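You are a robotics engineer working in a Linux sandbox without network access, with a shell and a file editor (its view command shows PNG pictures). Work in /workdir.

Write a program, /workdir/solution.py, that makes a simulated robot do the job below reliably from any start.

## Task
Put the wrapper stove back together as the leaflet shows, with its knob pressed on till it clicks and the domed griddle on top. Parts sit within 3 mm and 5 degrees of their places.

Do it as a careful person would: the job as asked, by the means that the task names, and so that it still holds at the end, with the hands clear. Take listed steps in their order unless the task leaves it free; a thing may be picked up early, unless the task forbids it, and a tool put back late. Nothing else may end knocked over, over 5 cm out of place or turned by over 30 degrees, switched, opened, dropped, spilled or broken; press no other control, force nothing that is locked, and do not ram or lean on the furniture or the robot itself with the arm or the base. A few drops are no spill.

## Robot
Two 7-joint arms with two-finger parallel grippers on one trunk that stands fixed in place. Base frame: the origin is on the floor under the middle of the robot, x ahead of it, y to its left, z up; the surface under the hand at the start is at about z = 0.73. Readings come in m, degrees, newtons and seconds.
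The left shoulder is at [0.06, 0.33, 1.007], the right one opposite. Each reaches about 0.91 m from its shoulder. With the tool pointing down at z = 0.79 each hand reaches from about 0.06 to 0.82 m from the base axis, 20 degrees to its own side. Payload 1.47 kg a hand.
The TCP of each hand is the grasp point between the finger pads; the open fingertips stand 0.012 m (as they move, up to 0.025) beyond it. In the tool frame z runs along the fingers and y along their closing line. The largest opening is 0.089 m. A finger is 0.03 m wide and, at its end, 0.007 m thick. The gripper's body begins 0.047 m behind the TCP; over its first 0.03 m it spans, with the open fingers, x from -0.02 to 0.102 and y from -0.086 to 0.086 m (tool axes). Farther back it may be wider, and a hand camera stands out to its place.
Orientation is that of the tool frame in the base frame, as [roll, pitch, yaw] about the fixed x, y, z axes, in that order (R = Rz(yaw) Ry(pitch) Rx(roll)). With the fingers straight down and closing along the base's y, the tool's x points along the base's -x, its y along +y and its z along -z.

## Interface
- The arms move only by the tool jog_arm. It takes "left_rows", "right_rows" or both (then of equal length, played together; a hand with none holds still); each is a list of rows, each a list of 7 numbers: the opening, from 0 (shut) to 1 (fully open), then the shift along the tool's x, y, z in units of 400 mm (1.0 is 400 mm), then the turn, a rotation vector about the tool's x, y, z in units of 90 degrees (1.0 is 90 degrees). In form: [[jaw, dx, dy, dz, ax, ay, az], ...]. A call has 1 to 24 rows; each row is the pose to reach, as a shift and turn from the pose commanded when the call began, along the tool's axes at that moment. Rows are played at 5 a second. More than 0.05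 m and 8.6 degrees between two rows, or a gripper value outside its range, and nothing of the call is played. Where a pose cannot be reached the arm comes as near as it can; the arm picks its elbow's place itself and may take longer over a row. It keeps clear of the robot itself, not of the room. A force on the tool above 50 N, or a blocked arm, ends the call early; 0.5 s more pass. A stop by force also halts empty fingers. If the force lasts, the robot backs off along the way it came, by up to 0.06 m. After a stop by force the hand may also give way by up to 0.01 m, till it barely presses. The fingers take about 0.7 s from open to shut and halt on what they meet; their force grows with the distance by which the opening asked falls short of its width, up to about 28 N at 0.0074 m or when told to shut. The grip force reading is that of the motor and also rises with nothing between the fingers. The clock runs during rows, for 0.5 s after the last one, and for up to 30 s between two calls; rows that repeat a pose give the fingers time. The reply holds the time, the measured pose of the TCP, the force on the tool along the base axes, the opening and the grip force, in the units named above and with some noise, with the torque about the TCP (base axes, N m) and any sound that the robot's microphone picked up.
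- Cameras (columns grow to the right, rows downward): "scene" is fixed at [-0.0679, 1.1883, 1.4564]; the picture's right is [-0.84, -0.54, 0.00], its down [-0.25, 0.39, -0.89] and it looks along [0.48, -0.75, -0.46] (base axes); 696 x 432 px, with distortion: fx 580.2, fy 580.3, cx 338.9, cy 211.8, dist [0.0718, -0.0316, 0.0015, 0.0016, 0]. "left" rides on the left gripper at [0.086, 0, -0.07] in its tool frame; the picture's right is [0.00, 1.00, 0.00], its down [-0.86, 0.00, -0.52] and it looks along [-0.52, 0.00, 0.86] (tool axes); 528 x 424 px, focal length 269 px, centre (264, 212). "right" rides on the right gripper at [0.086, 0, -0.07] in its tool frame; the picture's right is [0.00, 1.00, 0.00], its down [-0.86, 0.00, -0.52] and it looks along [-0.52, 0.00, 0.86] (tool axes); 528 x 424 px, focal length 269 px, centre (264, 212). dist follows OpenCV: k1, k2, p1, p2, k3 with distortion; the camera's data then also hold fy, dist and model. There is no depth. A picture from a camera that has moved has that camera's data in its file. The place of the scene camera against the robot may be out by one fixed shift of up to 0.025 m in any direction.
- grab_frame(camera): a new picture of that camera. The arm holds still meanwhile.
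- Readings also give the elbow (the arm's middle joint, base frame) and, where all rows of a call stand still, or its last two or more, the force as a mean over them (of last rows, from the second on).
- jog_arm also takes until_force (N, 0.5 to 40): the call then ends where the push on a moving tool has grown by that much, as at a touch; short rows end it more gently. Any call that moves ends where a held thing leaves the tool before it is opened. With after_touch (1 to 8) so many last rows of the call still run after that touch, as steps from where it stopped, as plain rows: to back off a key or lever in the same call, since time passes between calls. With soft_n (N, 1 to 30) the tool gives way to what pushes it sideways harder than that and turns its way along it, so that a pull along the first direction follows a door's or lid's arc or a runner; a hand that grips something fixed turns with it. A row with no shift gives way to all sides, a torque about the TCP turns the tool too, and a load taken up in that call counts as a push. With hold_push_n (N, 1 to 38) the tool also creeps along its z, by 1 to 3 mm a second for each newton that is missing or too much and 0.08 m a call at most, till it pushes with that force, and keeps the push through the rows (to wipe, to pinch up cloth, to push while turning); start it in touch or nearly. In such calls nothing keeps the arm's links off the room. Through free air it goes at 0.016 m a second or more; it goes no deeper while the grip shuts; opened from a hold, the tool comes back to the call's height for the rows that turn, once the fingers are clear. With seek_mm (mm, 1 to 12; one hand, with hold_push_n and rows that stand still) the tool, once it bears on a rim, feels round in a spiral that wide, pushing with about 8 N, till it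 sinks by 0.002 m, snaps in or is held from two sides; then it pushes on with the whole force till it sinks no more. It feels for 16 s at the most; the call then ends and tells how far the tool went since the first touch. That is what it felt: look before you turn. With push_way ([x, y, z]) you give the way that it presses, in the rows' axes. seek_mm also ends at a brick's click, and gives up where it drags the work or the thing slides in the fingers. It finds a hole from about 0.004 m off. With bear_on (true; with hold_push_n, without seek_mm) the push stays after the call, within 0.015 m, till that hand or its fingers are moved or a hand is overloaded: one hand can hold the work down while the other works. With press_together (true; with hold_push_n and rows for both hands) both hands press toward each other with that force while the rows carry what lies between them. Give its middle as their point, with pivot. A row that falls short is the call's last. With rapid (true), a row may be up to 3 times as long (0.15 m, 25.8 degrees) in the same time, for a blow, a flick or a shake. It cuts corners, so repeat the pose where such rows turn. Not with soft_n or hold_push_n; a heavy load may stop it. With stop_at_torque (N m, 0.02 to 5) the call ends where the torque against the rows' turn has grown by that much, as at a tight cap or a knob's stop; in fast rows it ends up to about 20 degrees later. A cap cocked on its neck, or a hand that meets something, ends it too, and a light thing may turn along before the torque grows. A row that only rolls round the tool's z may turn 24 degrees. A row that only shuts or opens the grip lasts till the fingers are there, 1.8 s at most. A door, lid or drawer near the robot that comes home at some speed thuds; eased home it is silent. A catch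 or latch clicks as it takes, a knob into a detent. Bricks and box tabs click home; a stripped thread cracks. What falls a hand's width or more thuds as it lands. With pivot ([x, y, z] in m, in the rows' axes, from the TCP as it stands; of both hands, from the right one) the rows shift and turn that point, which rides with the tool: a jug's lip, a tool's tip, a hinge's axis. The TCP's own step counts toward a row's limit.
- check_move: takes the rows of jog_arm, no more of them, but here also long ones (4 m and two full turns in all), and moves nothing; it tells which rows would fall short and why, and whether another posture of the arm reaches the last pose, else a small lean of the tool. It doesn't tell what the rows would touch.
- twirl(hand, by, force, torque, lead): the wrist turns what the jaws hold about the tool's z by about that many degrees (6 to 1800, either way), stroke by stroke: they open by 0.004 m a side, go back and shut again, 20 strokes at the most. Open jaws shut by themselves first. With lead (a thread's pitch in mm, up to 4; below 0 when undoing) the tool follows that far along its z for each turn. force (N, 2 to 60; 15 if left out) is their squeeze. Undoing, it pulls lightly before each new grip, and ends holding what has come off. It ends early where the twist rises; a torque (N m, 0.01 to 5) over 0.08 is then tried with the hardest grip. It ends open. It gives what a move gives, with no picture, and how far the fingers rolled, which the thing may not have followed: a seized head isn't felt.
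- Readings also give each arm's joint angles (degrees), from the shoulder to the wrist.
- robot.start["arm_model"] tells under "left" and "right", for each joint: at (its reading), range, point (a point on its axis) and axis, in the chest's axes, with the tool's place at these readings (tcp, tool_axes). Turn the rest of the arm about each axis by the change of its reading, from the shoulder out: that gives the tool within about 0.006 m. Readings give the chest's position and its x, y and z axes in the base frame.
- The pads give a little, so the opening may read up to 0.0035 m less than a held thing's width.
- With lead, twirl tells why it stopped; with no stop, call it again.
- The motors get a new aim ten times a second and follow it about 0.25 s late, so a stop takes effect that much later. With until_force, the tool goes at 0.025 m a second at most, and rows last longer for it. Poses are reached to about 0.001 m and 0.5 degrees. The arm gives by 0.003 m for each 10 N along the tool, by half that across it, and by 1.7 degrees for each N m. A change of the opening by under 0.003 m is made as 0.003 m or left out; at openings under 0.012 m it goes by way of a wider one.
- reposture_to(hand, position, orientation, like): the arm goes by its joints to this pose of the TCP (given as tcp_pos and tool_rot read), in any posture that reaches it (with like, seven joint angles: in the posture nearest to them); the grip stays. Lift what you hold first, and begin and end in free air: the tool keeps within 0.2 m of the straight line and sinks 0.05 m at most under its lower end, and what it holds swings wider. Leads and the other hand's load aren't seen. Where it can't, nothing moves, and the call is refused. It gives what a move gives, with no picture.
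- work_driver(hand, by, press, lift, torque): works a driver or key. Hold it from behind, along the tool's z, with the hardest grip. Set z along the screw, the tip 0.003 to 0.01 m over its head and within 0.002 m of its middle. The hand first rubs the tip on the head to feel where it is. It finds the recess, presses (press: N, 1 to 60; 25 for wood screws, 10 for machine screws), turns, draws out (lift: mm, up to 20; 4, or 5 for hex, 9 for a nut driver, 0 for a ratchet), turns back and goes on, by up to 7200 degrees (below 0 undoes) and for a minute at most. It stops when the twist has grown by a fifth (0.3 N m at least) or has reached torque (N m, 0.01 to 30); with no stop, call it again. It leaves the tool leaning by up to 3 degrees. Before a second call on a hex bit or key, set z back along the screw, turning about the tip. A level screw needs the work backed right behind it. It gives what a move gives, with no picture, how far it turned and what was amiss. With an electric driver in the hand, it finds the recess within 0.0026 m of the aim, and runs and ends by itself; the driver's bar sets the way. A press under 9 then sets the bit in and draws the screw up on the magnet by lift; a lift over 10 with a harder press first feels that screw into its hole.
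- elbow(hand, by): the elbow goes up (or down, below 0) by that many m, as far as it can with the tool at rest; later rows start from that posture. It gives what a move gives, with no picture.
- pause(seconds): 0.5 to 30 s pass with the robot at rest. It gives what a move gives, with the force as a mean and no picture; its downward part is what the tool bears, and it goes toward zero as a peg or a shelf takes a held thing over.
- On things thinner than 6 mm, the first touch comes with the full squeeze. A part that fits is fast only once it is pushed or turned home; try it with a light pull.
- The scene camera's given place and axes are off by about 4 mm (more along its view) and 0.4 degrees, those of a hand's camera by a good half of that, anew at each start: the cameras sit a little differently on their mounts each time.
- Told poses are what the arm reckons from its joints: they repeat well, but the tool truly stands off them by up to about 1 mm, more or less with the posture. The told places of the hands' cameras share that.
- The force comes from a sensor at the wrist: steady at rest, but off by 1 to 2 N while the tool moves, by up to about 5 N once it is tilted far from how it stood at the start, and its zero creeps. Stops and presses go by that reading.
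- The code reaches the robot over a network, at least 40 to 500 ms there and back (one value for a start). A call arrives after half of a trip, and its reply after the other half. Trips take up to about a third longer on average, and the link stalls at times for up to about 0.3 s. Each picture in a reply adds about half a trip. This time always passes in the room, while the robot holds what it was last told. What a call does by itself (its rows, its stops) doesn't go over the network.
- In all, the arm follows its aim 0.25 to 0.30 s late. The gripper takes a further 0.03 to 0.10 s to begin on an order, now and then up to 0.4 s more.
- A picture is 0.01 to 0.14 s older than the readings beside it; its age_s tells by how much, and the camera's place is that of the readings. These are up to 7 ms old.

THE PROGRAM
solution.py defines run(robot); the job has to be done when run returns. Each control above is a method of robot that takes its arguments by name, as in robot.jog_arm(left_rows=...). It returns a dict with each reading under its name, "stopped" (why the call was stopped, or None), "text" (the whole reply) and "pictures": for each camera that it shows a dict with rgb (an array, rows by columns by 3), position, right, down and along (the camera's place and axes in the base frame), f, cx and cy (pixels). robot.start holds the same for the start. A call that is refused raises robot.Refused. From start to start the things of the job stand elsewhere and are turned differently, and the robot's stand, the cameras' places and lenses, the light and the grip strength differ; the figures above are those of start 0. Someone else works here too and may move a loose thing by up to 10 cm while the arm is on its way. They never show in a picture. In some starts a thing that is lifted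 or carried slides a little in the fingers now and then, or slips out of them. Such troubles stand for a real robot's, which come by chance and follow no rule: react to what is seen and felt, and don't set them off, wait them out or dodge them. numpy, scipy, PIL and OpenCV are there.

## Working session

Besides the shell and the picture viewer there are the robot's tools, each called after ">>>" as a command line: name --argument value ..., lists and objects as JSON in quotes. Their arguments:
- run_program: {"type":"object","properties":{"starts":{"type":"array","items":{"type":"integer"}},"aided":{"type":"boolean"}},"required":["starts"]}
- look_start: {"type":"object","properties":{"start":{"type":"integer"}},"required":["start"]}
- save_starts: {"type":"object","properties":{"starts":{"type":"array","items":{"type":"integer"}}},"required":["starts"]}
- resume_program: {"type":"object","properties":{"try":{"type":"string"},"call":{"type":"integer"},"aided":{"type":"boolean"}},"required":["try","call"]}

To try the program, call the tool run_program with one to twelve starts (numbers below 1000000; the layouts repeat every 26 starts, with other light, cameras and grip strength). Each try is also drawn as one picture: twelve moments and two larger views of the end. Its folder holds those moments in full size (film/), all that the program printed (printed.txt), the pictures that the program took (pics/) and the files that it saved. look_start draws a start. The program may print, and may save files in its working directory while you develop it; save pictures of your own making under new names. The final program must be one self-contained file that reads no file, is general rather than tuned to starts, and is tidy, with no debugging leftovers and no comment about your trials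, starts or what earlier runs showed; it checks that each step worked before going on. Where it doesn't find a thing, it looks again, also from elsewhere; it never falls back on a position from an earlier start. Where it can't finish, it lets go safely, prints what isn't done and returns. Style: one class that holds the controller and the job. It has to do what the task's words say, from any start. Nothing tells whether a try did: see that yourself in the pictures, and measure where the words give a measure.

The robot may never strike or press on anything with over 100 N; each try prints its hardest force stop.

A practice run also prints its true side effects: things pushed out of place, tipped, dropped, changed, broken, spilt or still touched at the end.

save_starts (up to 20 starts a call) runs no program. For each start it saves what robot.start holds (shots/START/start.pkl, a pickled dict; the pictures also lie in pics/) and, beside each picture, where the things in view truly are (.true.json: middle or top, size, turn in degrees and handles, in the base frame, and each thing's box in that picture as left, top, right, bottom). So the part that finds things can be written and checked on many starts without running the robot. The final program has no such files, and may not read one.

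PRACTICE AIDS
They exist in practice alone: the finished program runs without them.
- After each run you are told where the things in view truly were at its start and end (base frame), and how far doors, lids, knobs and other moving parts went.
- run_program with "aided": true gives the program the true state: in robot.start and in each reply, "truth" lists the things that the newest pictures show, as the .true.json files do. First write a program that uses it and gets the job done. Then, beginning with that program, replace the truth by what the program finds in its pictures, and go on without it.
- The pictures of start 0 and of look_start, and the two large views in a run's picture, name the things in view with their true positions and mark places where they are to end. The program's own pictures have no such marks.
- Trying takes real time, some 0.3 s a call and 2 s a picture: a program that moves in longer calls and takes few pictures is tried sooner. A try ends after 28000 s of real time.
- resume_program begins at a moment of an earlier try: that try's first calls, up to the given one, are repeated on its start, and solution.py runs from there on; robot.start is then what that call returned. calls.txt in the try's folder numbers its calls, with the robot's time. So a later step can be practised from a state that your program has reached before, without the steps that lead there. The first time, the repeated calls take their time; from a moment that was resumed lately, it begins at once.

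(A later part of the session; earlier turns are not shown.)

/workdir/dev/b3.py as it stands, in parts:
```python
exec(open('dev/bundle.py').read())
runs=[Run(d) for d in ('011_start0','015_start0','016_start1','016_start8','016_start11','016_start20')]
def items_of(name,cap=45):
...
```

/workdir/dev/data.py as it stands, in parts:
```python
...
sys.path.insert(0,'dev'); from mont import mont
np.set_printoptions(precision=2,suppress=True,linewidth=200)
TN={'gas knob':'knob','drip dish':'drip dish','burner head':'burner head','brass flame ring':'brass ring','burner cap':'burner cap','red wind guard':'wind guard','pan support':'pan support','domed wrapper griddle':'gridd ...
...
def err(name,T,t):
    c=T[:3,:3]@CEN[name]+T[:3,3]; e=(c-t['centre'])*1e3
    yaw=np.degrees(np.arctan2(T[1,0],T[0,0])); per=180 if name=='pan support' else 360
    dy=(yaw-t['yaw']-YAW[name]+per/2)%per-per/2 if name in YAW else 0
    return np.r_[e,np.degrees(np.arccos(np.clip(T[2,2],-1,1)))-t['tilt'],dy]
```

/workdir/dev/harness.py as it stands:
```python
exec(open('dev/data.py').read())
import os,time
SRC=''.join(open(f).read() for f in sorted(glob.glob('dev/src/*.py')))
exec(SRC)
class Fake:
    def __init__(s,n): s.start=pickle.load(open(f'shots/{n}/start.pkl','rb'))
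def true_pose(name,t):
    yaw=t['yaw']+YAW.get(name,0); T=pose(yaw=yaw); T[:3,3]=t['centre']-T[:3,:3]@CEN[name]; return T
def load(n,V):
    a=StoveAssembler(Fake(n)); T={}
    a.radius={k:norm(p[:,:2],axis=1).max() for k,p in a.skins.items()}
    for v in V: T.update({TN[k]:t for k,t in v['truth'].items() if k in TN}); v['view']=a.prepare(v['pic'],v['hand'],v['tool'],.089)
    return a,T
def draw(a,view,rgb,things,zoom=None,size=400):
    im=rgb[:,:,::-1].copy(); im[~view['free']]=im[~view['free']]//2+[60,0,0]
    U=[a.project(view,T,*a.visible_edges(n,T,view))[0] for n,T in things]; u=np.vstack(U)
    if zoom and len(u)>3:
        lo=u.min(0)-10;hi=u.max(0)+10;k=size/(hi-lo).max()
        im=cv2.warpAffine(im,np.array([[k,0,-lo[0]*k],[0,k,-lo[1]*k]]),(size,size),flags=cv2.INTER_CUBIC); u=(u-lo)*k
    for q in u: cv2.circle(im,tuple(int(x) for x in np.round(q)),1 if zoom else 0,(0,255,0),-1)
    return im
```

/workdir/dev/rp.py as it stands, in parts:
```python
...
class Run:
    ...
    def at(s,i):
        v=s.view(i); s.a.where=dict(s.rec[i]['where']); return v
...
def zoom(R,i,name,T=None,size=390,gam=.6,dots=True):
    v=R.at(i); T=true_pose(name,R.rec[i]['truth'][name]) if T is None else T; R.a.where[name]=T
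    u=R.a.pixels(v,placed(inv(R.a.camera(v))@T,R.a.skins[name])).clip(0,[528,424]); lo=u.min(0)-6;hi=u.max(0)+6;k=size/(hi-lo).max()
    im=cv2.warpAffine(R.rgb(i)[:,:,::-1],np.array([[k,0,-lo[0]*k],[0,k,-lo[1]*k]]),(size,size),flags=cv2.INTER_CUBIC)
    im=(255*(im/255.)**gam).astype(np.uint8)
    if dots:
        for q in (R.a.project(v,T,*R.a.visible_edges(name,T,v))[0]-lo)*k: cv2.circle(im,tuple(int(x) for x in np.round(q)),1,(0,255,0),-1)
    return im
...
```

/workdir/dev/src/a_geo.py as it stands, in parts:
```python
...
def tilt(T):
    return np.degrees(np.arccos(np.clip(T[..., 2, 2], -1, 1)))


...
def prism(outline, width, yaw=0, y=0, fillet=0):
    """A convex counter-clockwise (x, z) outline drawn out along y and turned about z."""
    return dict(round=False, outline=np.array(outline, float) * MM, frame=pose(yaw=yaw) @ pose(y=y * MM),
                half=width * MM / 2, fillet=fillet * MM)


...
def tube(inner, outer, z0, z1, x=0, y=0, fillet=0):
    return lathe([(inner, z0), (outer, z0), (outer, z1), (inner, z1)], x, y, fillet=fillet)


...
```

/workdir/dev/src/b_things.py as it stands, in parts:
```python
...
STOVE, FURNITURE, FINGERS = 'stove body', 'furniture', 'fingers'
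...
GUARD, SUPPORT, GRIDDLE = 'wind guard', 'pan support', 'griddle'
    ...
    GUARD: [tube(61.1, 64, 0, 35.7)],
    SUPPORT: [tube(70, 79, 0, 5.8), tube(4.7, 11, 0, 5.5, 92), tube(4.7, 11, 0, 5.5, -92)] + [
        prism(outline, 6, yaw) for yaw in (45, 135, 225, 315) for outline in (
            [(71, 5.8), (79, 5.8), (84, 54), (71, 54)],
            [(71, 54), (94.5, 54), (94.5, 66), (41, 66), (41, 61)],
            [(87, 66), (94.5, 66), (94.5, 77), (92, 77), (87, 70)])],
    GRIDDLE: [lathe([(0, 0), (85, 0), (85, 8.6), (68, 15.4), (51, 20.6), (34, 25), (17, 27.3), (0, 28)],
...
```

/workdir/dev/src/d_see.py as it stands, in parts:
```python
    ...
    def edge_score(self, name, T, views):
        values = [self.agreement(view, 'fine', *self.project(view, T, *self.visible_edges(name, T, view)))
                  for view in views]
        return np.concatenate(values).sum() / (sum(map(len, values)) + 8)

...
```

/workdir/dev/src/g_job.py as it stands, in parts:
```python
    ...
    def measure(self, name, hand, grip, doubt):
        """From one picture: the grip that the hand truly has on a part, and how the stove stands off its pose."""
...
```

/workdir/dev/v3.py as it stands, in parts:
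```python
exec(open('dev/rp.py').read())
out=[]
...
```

```bash
cd /workdir; python3 - <<'E'
import sys; sys.path.insert(0,'dev'); from ed import *
sub('''[tube(70, 79, 0, 5.8), tube(4.7, 11, 0, 5.5, 92), tube(4.7, 11, 0, 5.5, -92)] + [
        prism(outline, 6, yaw) for yaw in (45, 135, 225, 315) for outline in (
            [(71, 5.8), (79, 5.8), (84, 54), (71, 54)],
            [(71, 54), (94.5, 54), (94.5, 66), (41, 66), (41, 61)],
            [(87, 66), (94.5, 66), (94.5, 77), (92, 77), (87, 70)])],''','''[tube(69.6, 79, 1, 6.9), tube(4.75, 11, 1, 6.9, 92.05), tube(4.75, 11, 1, 6.9, -92.05)] + [
        prism(outline, 5.8, yaw) for yaw in (45, 135, 225, 315) for outline in (
            [(70.1, 6.9), (78.8, 6.9), (83.7, 55.2), (70.8, 55.2)],
            [(70.8, 55.2), (93.8, 55.2), (93.8, 67.4), (40, 67.4), (40, 61.6)],
            [(86.7, 67.4), (93.8, 67.4), (93.8, 77.5), (91.1, 77.5), (86.7, 71)])],''')
E
cat > dev/t8.py <<'E'
exec(open('dev/rp.py').read())
def e5(name,T,t):
    e=err(name,T,t); return e
rows={}
for d in ('011_start0','015_start0','016_start1','016_start8','016_start11','016_start20'):
    R=Run(d); a=R.a; last=None
    for e in R.ev:
        if e[0]!='held' or not e[3]: continue
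        name=e[1]; r=R.rec[e[2]]
        if last is not None and norm(last-r['tool'])<.01: continue
        last=r['tool']
        if name not in r['truth'] or STOVE not in r['truth']: continue
        v=R.at(e[2]); a.take=lambda h:v; a.holds=lambda *k:True; grip=e[4]
        try: g,shift=a.measure(name,r['hand'],grip,1.)
        except RuntimeError as x: print(d,name,x); continue
        T=a.where[name]; S=shift@a.where[STOVE]; p=err(name,T,r['truth'][name]); s=err(STOVE,S,r['truth'][STOVE])
        rows.setdefault(name,[]).append(f'{d[4:]:8s}{e[2]:3d} pitch{180-tilt(grip):3.0f} sc{a.edge_score(name,T,[v]):.2f} part{p} stove{s[:3]} rel{(p-s)[:2]} tilt{r["truth"][name]["tilt"]}')
for n in rows: print(n); print('\n'.join(rows[n]))
E
sed -i 's/precision=2/precision=1/' dev/data.py; (ulimit -v 3000000; timeout 500 python3 dev/t8.py | sed 's/  */ /g')
```

```text
015_start0 burner cap the burner cap is askew in the fingers
knob
start0 16 pitch 8 sc0.63 part[-0.2 -1.5 -0.2 -1. 0. ] stove[ 0.4 -1.5 -1.4] rel[-0.5 0. ] tilt5
start0 17 pitch 7 sc0.68 part[-0.1 -1.5 -0.9 -0.4 0. ] stove[ 0.4 -1.3 -1.3] rel[-0.6 -0.3] tilt4
start0 18 pitch 6 sc0.66 part[-0.1 -1.2 -1.2 -0.5 0. ] stove[ 0.1 -1.2 -1.3] rel[-0.2 -0. ] tilt4
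start0 19 pitch 6 sc0.71 part[ 0.6 -1.2 -1.3 0. 0. ] stove[ 0.5 -1.2 -1.4] rel[0.1 0. ] tilt4
start0 20 pitch 6 sc0.50 part[-1.8 1. 0.8 1.4 0. ] stove[ 1.7 -2.2 -14.6] rel[-3.5 3.2] tilt6
start0 21 pitch 5 sc0.52 part[ 0.4 -1.7 -2.1 -1.8 0. ] stove[ 4.4 -1. -10. ] rel[-3.9 -0.7] tilt4
start0 22 pitch 2 sc0.58 part[-1. -0.2 1.2 -2.1 0. ] stove[ 3.2 -0.1 -7.9] rel[-4.2 -0.1] tilt4
start0 26 pitch 8 sc0.60 part[-0.2 0.3 -1.5 -0.2 0. ] stove[ 5.3 4. -14.9] rel[-5.5 -3.7] tilt7
start0 27 pitch 7 sc0.60 part[ 1.1 1.2 -2.2 -0.8 0. ] stove[ 2.5 -0.1 -18.9] rel[-1.4 1.3] tilt9
start0 28 pitch 10 sc0.63 part[-0.7 -1.6 0.3 -0.1 0. ] stove[ 3.2 2.6 -15.8] rel[-3.9 -4.2] tilt8
start0 29 pitch 22 sc0.65 part[ 0.3 0.5 -1.6 -0.1 0. ] stove[ 0.5 -3.4 -12.5] rel[-0.2 3.9] tilt6
start0 30 pitch 31 sc0.62 part[ 0.1 1.1 -1.6 -0.2 0. ] stove[ -3.4 -5.7 -11. ] rel[3.5 6.8] tilt6
start0 31 pitch 36 sc0.64 part[-0.9 -0.7 -0.4 0.7 0. ] stove[ 2.6 -1.7 -9.9] rel[-3.5 1. ] tilt5
start0 32 pitch 42 sc0.68 part[ 0.3 1. -0.3 -1.9 0. ] stove[ 3.9 1. -9.8] rel[-3.6 0. ] tilt5
start0 40 pitch 8 sc0.51 part[-0.3 2.1 1.5 0.5 0. ] stove[ 3.1 4.4 -14.1] rel[-3.4 -2.3] tilt7
start0 41 pitch 13 sc0.58 part[ 0.3 -3.3 -3.7 1.3 0. ] stove[ -1.9 -4.1 -16. ] rel[2.2 0.9] tilt8
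start0 16 pitch 8 sc0.64 part[-0.3 -0.1 -0.1 -0.6 0. ] stove[ 0.1 -0.4 0.1] rel[-0.4 0.3] tilt1
start1 12 pitch 15 sc0.57 part[-0.7 -0.5 -0.8 0.6 0. ] stove[-0.2 0.5 -0.1] rel[-0.5 -1. ] tilt0
start8 12 pitch 0 sc0.68 part[-0.5 -0.8 -0.6 0.2 0. ] stove[-0.3 -1.3 -0.7] rel[-0.2 0.5] tilt0
start11 12 pitch 8 sc0.62 part[ 0.8 -0.1 0.5 0.2 0. ] stove[ 0.5 -0.1 0.7] rel[0.3 0. ] tilt0
start20 12 pitch 0 sc0.73 part[-0.8 0.3 -1.1 -0.9 0. ] stove[-1. 1.2 -0.9] rel[ 0.3 -0.9] tilt1
drip dish
start0 22 pitch 0 sc0.84 part[-0.1 -1.2 0.8 -0.4 0. ] stove[ 0.4 -0.7 0.5] rel[-0.4 -0.5] tilt1
start0 26 pitch 8 sc0.79 part[ 1.2 -0.8 -1. -0.1 0. ] stove[ 0.2 -1.5 -0.8] rel[1. 0.7] tilt10
start1 18 pitch 0 sc0.85 part[ 0.2 0.1 -0.4 -0.1 0. ] stove[ 0. -0.2 -0.9] rel[0.2 0.2] tilt1
start8 18 pitch 0 sc0.81 part[ 1.1 -0.2 0.3 -0.4 0. ] stove[ 0.5 0. -0.1] rel[ 0.6 -0.2] tilt1
start11 18 pitch 0 sc0.86 part[ 0.3 -0.9 1.2 -0.2 0. ] stove[0.5 0. 0.8] rel[-0.1 -0.9] tilt1
start11 22 pitch 8 sc0.82 part[-0.1 0.8 1.5 -0.4 0. ] stove[0.2 0.1 0.8] rel[-0.3 0.7] tilt2
start20 18 pitch 0 sc0.82 part[-0.3 1.6 -0.1 -0.4 0. ] stove[-0.5 0.9 -0.6] rel[0.2 0.7] tilt1
burner head
start0 32 pitch 8 sc0.59 part[-0.2 -0.6 -0.7 -0.6 -0.4] stove[-0.1 -1.5 -0.6] rel[-0.1 0.9] tilt1
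start1 24 pitch 8 sc0.65 part[ 0. 0.7 -1.3 1.3 -0.2] stove[-0.1 0. -0.6] rel[0.1 0.7] tilt0
start8 33 pitch 8 sc0.66 part[-8.8 -8.1 -0.7 -0.9 91.7] stove[-0.5 -0.6 -0.3] rel[-8.3 -7.4] tilt2
start11 28 pitch 15 sc0.60 part[ 0.3 -0.5 0.8 0.1 0.4] stove[ 0.3 -0.4 0.9] rel[-0. -0.1] tilt0
start20 24 pitch 22 sc0.75 part[-1.1 1.4 -0.8 0.4 -0.6] stove[-1. 1.2 -0.4] rel[-0.1 0.1] tilt0
start20 25 pitch 22 sc0.72 part[-1.1 1.9 -0.9 -0.2 0.3] stove[-1. 1.2 -0.3] rel[-0.1 0.6] tilt1
start20 26 pitch 23 sc0.74 part[-1.5 1.5 -0.8 0. 0.7] stove[-1.1 1.2 -0.4] rel[-0.4 0.2] tilt2
start20 27 pitch 25 sc0.73 part[-1.3 1.9 -0.6 -0.3 -0.7] stove[-1.1 1.2 -0.2] rel[-0.2 0.7] tilt2
start20 28 pitch 28 sc0.76 part[-1.3 1.2 -0.3 0.7 -0.3] stove[-1.1 1.1 -0.3] rel[-0.2 0.1] tilt1
start20 29 pitch 29 sc0.78 part[-1.4 1.2 -1. -0.1 0.1] stove[-1. 1.2 -0.3] rel[-0.3 -0. ] tilt1
start20 30 pitch 30 sc0.78 part[-1.4 2.2 0. 0.2 0.1] stove[-1.2 1.4 -0.3] rel[-0.2 0.8] tilt1
start20 34 pitch 22 sc0.68 part[-0.8 0.8 -0.2 0.4 0.3] stove[-1. 1.2 -0.4] rel[ 0.2 -0.4] tilt0
start20 35 pitch 22 sc0.76 part[-1.7 0.8 -0.7 -0.3 1. ] stove[-1.2 1.1 -0.3] rel[-0.6 -0.2] tilt3
start20 36 pitch 25 sc0.77 part[-1.3 1.5 -0. -0.4 0.6] stove[-1. 1.3 -0.4] rel[-0.3 0.2] tilt3
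start20 37 pitch 28 sc0.76 part[-1.3 1. -0.1 0.2 0.6] stove[-1.1 1.1 -0.3] rel[-0.3 -0.1] tilt1
start20 38 pitch 29 sc0.80 part[-1.7 1.1 -0.1 -0.5 0.7] stove[-0.1 1.1 -0.1] rel[-1.5 0. ] tilt2
start20 39 pitch 31 sc0.80 part[-1.3 1.8 -0.3 0.5 0.3] stove[-1.1 1.4 -0.3] rel[-0.2 0.4] tilt0
start20 40 pitch 32 sc0.76 part[-0.6 1.9 -0.3 -0.6 0.7] stove[-0.9 1.4 -0.3] rel[0.3 0.6] tilt2
start20 44 pitch 22 sc0.71 part[-0.7 1.1 -0.7 0.4 0.7] stove[-1. 1.2 -0.2] rel[ 0.3 -0.1] tilt0
start20 45 pitch 22 sc0.71 part[-1.1 1.2 -0.4 -0. 0.1] stove[-0.9 1. -0.3] rel[-0.2 0.2] tilt2
start20 46 pitch 24 sc0.71 part[-0.7 1.8 -0.4 -0.2 1.4] stove[-0.9 1.4 -0.2] rel[0.2 0.4] tilt2
start20 47 pitch 25 sc0.76 part[-1.4 1.2 -0.5 0. 0.3] stove[-1. 1.4 -0.4] rel[-0.4 -0.1] tilt2
start20 48 pitch 28 sc0.75 part[-1.1 1.3 -0.4 0.4 0.2] stove[-0.9 1. -0.3] rel[-0.3 0.3] tilt0
start20 49 pitch 28 sc0.78 part[-1.1 1.2 -0.4 0.5 1.1] stove[-1. 1.2 -0.3] rel[-0.1 -0. ] tilt1
start20 50 pitch 29 sc0.78 part[-0.5 1.3 -1. -0.3 0.3] stove[-0.9 0.9 -0.4] rel[0.4 0.3] tilt1
start20 54 pitch 22 sc0.69 part[-0.9 1.3 -0.1 0.2 0.7] stove[-1.2 1.3 -0.4] rel[ 0.3 -0. ] tilt0
start20 55 pitch 22 sc0.73 part[-1.2 1.1 -0.6 0.1 0.1] stove[-1.1 1.3 -0.2] rel[-0.1 -0.2] tilt4
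start20 56 pitch 26 sc0.75 part[-1.2 1.4 -0.7 0.4 0.8] stove[-1.2 1.1 -0.4] rel[-0. 0.3] tilt2
start20 57 pitch 28 sc0.76 part[-1.1 1.1 -0.3 -0.7 0.7] stove[-0.9 1.4 -0.2] rel[-0.2 -0.2] tilt4
start20 58 pitch 32 sc0.76 part[-1.3 1.1 -0.2 -0.1 -0. ] stove[-1. 1.3 -0. ] rel[-0.3 -0.2] tilt1
start20 59 pitch 33 sc0.78 part[-1.4 1.8 -0.3 0.1 0.7] stove[-1. 1.1 -0.2] rel[-0.4 0.7] tilt0
start20 64 pitch 22 sc0.73 part[-0.8 1.3 -0.3 0.2 -0.2] stove[-1.1 1.4 0. ] rel[ 0.4 -0. ] tilt0
start20 65 pitch 22 sc0.75 part[-1. 1.8 -0.7 0.5 0.3] stove[-0.9 1.5 0. ] rel[-0.1 0.4] tilt5
start20 66 pitch 28 sc0.80 part[-0.9 1. -0.8 -0.5 0.1] stove[-0.9 1.3 -0.2] rel[ 0.1 -0.2] tilt3
start20 67 pitch 30 sc0.77 part[-1.2 2.2 -0.2 -0.1 0.2] stove[-0.9 1.5 -0.2] rel[-0.3 0.7] tilt2
start20 68 pitch 32 sc0.74 part[-1.6 1.1 -0.1 -0. 0.5] stove[-1.2 1.4 -0.1] rel[-0.4 -0.3] tilt1
start20 69 pitch 33 sc0.76 part[-1. 1.3 -0.3 0.1 0.7] stove[-1. 1.2 -0.3] rel[-0. 0.1] tilt0
start20 70 pitch 33 sc0.77 part[-0.7 1.8 -0.5 -0.1 0.5] stove[-1.1 1.3 -0.1] rel[0.4 0.5] tilt3
start20 74 pitch 22 sc0.70 part[-1. 1.5 -0.6 0.5 -1.7] stove[-1. 1.3 -0.2] rel[0.1 0.2] tilt0
start20 75 pitch 22 sc0.72 part[-0.8 1.1 -0.7 -0. 0.1] stove[-0.8 1.6 -0.2] rel[ 0. -0.5] tilt3
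start20 76 pitch 25 sc0.76 part[-0.7 1.9 -0.3 0.5 0.6] stove[-0.7 1.1 0.3] rel[0. 0.9] tilt2
start20 77 pitch 27 sc0.79 part[-1. 2.1 -0.4 -0.5 -0.1] stove[-1. 1.5 -0.3] rel[-0. 0.6] tilt3
start20 78 pitch 29 sc0.78 part[-1.1 1.4 -0.1 0.1 0.1] stove[-1. 1.3 -0.2] rel[-0.1 0.1] tilt1
start20 79 pitch 30 sc0.77 part[-0.9 1.7 -0.8 -0.2 0.5] stove[-1. 1.3 -0.2] rel[0.1 0.4] tilt2
start20 80 pitch 32 sc0.77 part[-0.6 1.5 -0.2 0.2 0.7] stove[-0.9 1.4 -0.4] rel[0.3 0.2] tilt2
start20 84 pitch 15 sc0.56 part[-0.6 1.3 0.1 0.5 0.5] stove[-0.9 1.2 -0.1] rel[0.3 0. ] tilt0
brass ring
start0 38 pitch 0 sc0.77 part[ 0.4 -0.1 0.2 -0.5 0. ] stove[ 0.1 -0.3 0.4] rel[0.3 0.3] tilt1
start1 30 pitch 8 sc0.81 part[ 0.1 -0.1 -1.5 0.2 0. ] stove[-0.1 0.1 -0.3] rel[ 0.2 -0.1] tilt0
start8 39 pitch 0 sc0.80 part[-0.4 0.1 0.7 -0.7 0. ] stove[-0.5 -0.1 0.6] rel[0.1 0.2] tilt1
start11 34 pitch 8 sc0.75 part[1. 0.3 1.7 1.7 0. ] stove[ 0.3 -0.1 1.1] rel[0.7 0.4] tilt0
start20 90 pitch 8 sc0.85 part[-0.3 1.1 -0.6 0.1 0. ] stove[-0.4 0.8 0.1] rel[0.1 0.3] tilt0
burner cap
start0 44 pitch 8 sc0.39 part[ 1.6 8.2 2.6 -16.7 0. ] stove[ 0.1 -1.4 -0.4] rel[1.5 9.6] tilt18
start0 49 pitch 8 sc0.65 part[ 0. -1.4 -0.8 -0.9 0. ] stove[ 0.4 -1.6 -0.3] rel[-0.4 0.2] tilt3
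start0 50 pitch 9 sc0.55 part[-0.9 -1.1 -1.5 1.3 0. ] stove[ 0.5 -1.6 -0.3] rel[-1.4 0.5] tilt2
start0 51 pitch 9 sc0.59 part[-0.9 -1.8 -1.5 0.9 0. ] stove[-0.4 -1.3 -0.7] rel[-0.5 -0.5] tilt3
start0 53 pitch 9 sc0.60 part[ 0. -0.9 -1.6 1.5 0. ] stove[-0.3 -1. -1. ] rel[0.3 0.1] tilt3
start0 54 pitch 9 sc0.58 part[-0.3 -0.4 -0.9 -0.4 0. ] stove[-0.2 -1.1 -0.7] rel[-0.1 0.7] tilt3
start0 55 pitch 9 sc0.54 part[ 0.2 -1.2 -0.3 -2.4 0. ] stove[-0.4 -1.4 -0.8] rel[0.6 0.2] tilt3
start0 59 pitch 8 sc0.47 part[-1.5 -1.9 -3.1 -2.2 0. ] stove[ 0.5 -1.3 -0.3] rel[-2.1 -0.5] tilt6
start0 60 pitch 7 sc0.56 part[-1.1 -2.5 -3.5 -1.2 0. ] stove[-0.1 -1.8 -1.4] rel[-1. -0.8] tilt6
start0 61 pitch 7 sc0.50 part[-2.1 -2.4 -4.6 -3.3 0. ] stove[-0.4 -1. -0.8] rel[-1.7 -1.3] tilt6
start0 65 pitch 8 sc0.42 part[-2. -1.5 -2.4 -4.2 0. ] stove[-0.3 -1.3 -0.3] rel[-1.7 -0.2] tilt13
start1 36 pitch 8 sc0.52 part[-0.3 1.2 -0.2 0.3 0. ] stove[ 0. 0.3 -0.1] rel[-0.4 0.9] tilt0
start8 48 pitch 15 sc0.40 part[-3.8 -0.6 1.9 3.1 0. ] stove[-0.4 -0.9 -0.4] rel[-3.4 0.3] tilt4
start11 40 pitch 8 sc0.48 part[-0.1 -0.3 0.2 0.3 0. ] stove[ 0.2 -0. 0.9] rel[-0.3 -0.2] tilt0
start11 41 pitch 9 sc0.54 part[-0.6 0.1 0.6 -0.4 0. ] stove[ 0.2 -0.3 0.9] rel[-0.8 0.4] tilt1
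start11 42 pitch 7 sc0.53 part[-0.6 -1.2 -1. 1.5 0. ] stove[ 0.2 -0.2 0.6] rel[-0.8 -1. ] tilt1
start11 43 pitch 7 sc0.50 part[-0.4 -0.3 0.8 -0.3 0. ] stove[ 0.2 -0.1 0.9] rel[-0.6 -0.1] tilt1
start20 96 pitch 15 sc0.37 part[ 9.7 7.8 3.1 -32.9 0. ] stove[-0.8 1.3 -0.1] rel[10.5 6.5] tilt44
start20 100 pitch 15 sc0.32 part[ 4.7 3.4 -2.5 -42.4 0. ] stove[-1. 1.3 -0.1] rel[5.7 2.1] tilt45
wind guard
start0 71 pitch 8 sc0.87 part[ 0.6 -0.6 -0.4 -0.5 0. ] stove[ 0.1 -0.2 0.2] rel[ 0.6 -0.5] tilt1
start1 42 pitch 15 sc0.87 part[-0.3 -1.3 -0.5 -0.5 0. ] stove[-0.6 -0.9 0.4] rel[ 0.3 -0.3] tilt1
start8 54 pitch 0 sc0.87 part[-0.9 -0.9 -0.4 0.2 0. ] stove[-0.2 -0.3 0.5] rel[-0.7 -0.7] tilt0
start8 55 pitch 0 sc0.90 part[-0.5 -0.2 0.4 0.5 0. ] stove[-0.2 -0.2 0.6] rel[-0.3 -0. ] tilt0
start11 50 pitch 8 sc0.87 part[ 0.8 0.5 -0.4 0.6 0. ] stove[0.4 0.4 0.3] rel[0.4 0.1] tilt0
pan support
start0 77 pitch 0 sc0.77 part[-0.1 -0.4 1.6 0.2 0. ] stove[ 0.3 -0.7 0.8] rel[-0.4 0.3] tilt0
start1 48 pitch 22 sc0.80 part[-1.2 -0.7 1.1 -0.4 -0.1] stove[-0.2 -0.9 0.5] rel[-1. 0.2] tilt1
start1 49 pitch 22 sc0.80 part[-1.2 -1. 0.4 0.3 0.1] stove[-0.6 -0.6 0.4] rel[-0.7 -0.4] tilt0
start1 51 pitch 22 sc0.81 part[-1.5 -0.8 0.5 -0.1 0.3] stove[-0.4 -0.8 0.6] rel[-1.1 -0.1] tilt1
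start1 52 pitch 23 sc0.81 part[-0.9 -1.2 0.8 0.2 0.1] stove[-0.6 -0.9 0.6] rel[-0.3 -0.3] tilt0
start1 58 pitch 22 sc0.81 part[-1. -1.6 -0.2 -0.3 -0.5] stove[-0.7 -1.2 0.1] rel[-0.3 -0.3] tilt1
start1 59 pitch 22 sc0.81 part[-1. -1.2 1. 0.4 -0.1] stove[-0.4 -0.6 0.4] rel[-0.6 -0.5] tilt1
start1 60 pitch 23 sc0.80 part[-0.9 -1. 0. 0.3 0.1] stove[-0.5 -1. 0.3] rel[-0.4 -0.1] tilt0
start1 62 pitch 24 sc0.80 part[-1. -0.8 1. -0.5 -0.1] stove[-0.3 -0.8 0.6] rel[-0.7 -0.1] tilt1
start1 63 pitch 24 sc0.79 part[-1.5 -1.3 0.4 -0.2 -0. ] stove[-0.6 -1. 0.3] rel[-1. -0.3] tilt1
start1 64 pitch 24 sc0.79 part[-1.3 -1.1 1. -0.3 -0.4] stove[-0.4 -0.9 0.5] rel[-0.9 -0.2] tilt1
start1 68 pitch 22 sc0.81 part[-1.2 -0.7 0.8 0.4 -0.1] stove[-0.1 -0.8 0.5] rel[-1.2 0.1] tilt0
start1 69 pitch 22 sc0.81 part[-1.6 -0.8 0.7 -0.2 0. ] stove[-0.6 -0.8 0.4] rel[-1. -0.1] tilt1
start1 70 pitch 23 sc0.79 part[-1.4 -1.1 0.8 -0.2 0. ] stove[-0.4 -0.9 0.3] rel[-1. -0.2] tilt1
start1 71 pitch 23 sc0.80 part[-1.3 -1.3 1. 0. -0.1] stove[-0.3 -1.1 0.5] rel[-1.1 -0.2] tilt1
start1 72 pitch 23 sc0.80 part[-1.3 -1.3 0.9 0.1 0.3] stove[-0.4 -0.7 0.4] rel[-0.9 -0.6] tilt0
start1 74 pitch 23 sc0.78 part[-1.3 -1.1 0.7 0.3 -0.2] stove[-0.3 -0.8 0.4] rel[-1.1 -0.3] tilt0
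start1 78 pitch 22 sc0.80 part[-1.4 -1.3 0.8 0.2 0.3] stove[-0.7 -0.9 0.6] rel[-0.7 -0.4] tilt0
start1 80 pitch 23 sc0.80 part[-1.2 -1. 0.9 -0.4 0.4] stove[-0.5 -0.9 0.6] rel[-0.8 -0.1] tilt1
start1 81 pitch 24 sc0.80 part[-1.3 -1. 1.5 0.3 0.3] stove[-0.3 -0.7 0.5] rel[-1. -0.4] tilt0
start1 84 pitch 24 sc0.79 part[-1.7 -0.9 0.7 -0.5 0.4] stove[-0.8 -0.8 0.3] rel[-0.9 -0.1] tilt1
start1 88 pitch 22 sc0.78 part[-1. -1.1 0.8 -0.2 0.5] stove[-1.2 -0.8 0.6] rel[ 0.1 -0.3] tilt1
start8 61 pitch 0 sc0.80 part[-0.2 -0.4 0.6 -0.6 0. ] stove[-0.1 -0.4 0.2] rel[-0.1 -0. ] tilt1
start11 56 pitch 8 sc0.70 part[ 0.5 0. 1.2 -0.3 -89.7] stove[ 0.4 -0.2 0.7] rel[0.1 0.3] tilt1
griddle
start0 83 pitch 0 sc0.70 part[ 0. -0.4 -0.8 -0.6 0.1] stove[ 0.2 -1.6 -0.1] rel[-0.2 1.2] tilt1
start0 87 pitch 0 sc0.71 part[0. 0. 0.5 0.5 0.1] stove[-0.2 -0.3 0.1] rel[0.3 0.3] tilt0
start0 88 pitch 3 sc0.73 part[-1.1 -0.6 0.6 -1.4 0.1] stove[ 0.5 -0.7 0.2] rel[-1.6 0.2] tilt2
start0 89 pitch 3 sc0.69 part[-0.5 -0.8 1. -0.5 -0.2] stove[ 0.2 -0.8 0.1] rel[-0.7 -0. ] tilt2
start0 91 pitch 3 sc0.71 part[-0.7 -1. 0.7 -1. -0. ] stove[ 0.1 -1. 0.2] rel[-0.8 -0. ] tilt2
start0 93 pitch 4 sc0.72 part[-0. -1. 1.1 0.2 -0.1] stove[ 0.3 -0.6 0.2] rel[-0.3 -0.4] tilt1
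start0 97 pitch 8 sc0.79 part[-1.9 -0.5 0.2 0.9 -0.3] stove[-0. -0.6 0.3] rel[-1.9 0.1] tilt0
start11 65 pitch 0 sc0.73 part[ 0.2 -0.1 1. 0.3 0.5] stove[ 1.1 0.5 -0.1] rel[-0.9 -0.6] tilt1
start11 66 pitch 2 sc0.71 part[ 0.7 -0.6 1.3 1. 0.4] stove[ 1.3 0.5 -0. ] rel[-0.6 -1.1] tilt3
start11 67 pitch 4 sc0.72 part[ 0.9 -0.7 1.3 0.2 0.5] stove[1.4 0.1 0.1] rel[-0.5 -0.8] tilt5
start11 69 pitch 6 sc0.70 part[ 1.5 1.3 0.4 -0.5 0.8] stove[1.4 0.3 0.1] rel[0.1 1. ] tilt5
start11 70 pitch 5 sc0.71 part[ 1.4 0.5 0.2 0.5 -0. ] stove[1. 0.4 0. ] rel[0.4 0.1] tilt5
start11 71 pitch 5 sc0.71 part[ 1.2 0.9 -0.4 0.3 -0.3] stove[1.2 0.3 0. ] rel[-0. 0.6] tilt5
start11 75 pitch 0 sc0.73 part[-0.8 -0.2 0.6 1.1 -0.7] stove[ 0.2 0.4 -0.2] rel[-1. -0.6] tilt0
start11 76 pitch 4 sc0.71 part[-0.1 -1.2 2.4 1. -0.9] stove[ 1.5 0.5 -0. ] rel[-1.6 -1.7] tilt4
start11 77 pitch 3 sc0.72 part[ 0.5 -0.2 1.9 0.9 -0.3] stove[ 1.5 0.4 -0. ] rel[-1. -0.6] tilt3
start11 78 pitch 4 sc0.67 part[ 0.4 1.5 1.5 -2.6 0.2] stove[1.5 0.4 0. ] rel[-1.1 1.1] tilt5
start11 79 pitch 6 sc0.74 part[ 0.1 0.4 1.3 -0.6 0.4] stove[1.1 0.3 0.1] rel[-1. 0.1] tilt6
start11 83 pitch 8 sc0.74 part[-0.8 0.7 0.9 1.5 -0.4] stove[0.5 0.2 0.3] rel[-1.3 0.5] tilt0
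```

```bash
cd /workdir; grep -E 'pan support' runs/016_start11/log.txt | sed 's/  */ /g' | cut -c1-200 | tail -12; cat > dev/v4.py <<'E'
exec(open('dev/rp.py').read())
R=Run('016_start11'); E=[e for e in R.ev if e[1]==SUPPORT]
cv2.imwrite('o.png',np.hstack([zoom(R,e[2],SUPPORT,e[5],450,.8) for e in (E[0],E[1],E[3],E[-1])]))
E
timeout 100 python3 dev/v4.py
```

```text
[28 t72 p8] survey {'knob': [0.511, -0.065, 0.738], 'drip dish': [0.555, 0.195, 0.738], 'burner head': [0.781, -0.18, 0.738], 'brass ring': [0.517, -0.181, 0.738], 'burner cap': [0.569, -0.366, 0.738]
[232 t575 p53] see pan support left True sc 0.73 col 0.66 tilt 5 z 737.6 err [-0.4 0.4 1.4 -0.1 90. ]
[234 t581 p54] see pan support left True sc 0.76 col 0.64 tilt 5 z 737.5 err [-0.5 0.7 1.3 -0.2 89.9]
[234 t581 p54] CARRY pan support left yaw -142>-135 pitch 8 [779. 398. 737.] > [689. -13. 804.]
[238 t594 p55] see pan support left True sc 0.59 col 0.60 tilt 5 z 738.9 err [-0.5 0.4 2.7 -0.2 89.9]
[246 t620 p56] held pan support slide [-0.3 -0.1 0.2] [ 0.5 0.2 -0. ] sc 0.69 err [ 0.5 -0.3 1.9 -0.3 -89.8] stove [ 0.4 -0.2 -0.1 0. -0. ] rel [ 0.1 -0.1]
[253 t639 p57] see pan support left True sc 0.75 col 0.40 tilt 0 z 804.1 err [ 0.5 0.5 0.1 0. -89.7]
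[256 t648 p58] see pan support left True sc 0.77 col 0.52 tilt 0 z 804.2 err [ 0.3 0.7 0.2 0. -89.7]
[256 t648 p58] seated pan support True [0.8 0.8 0.2] tilt 0.0 yaw 0.2 TRUE off [-0. -0. -0. -0. 90.]
```

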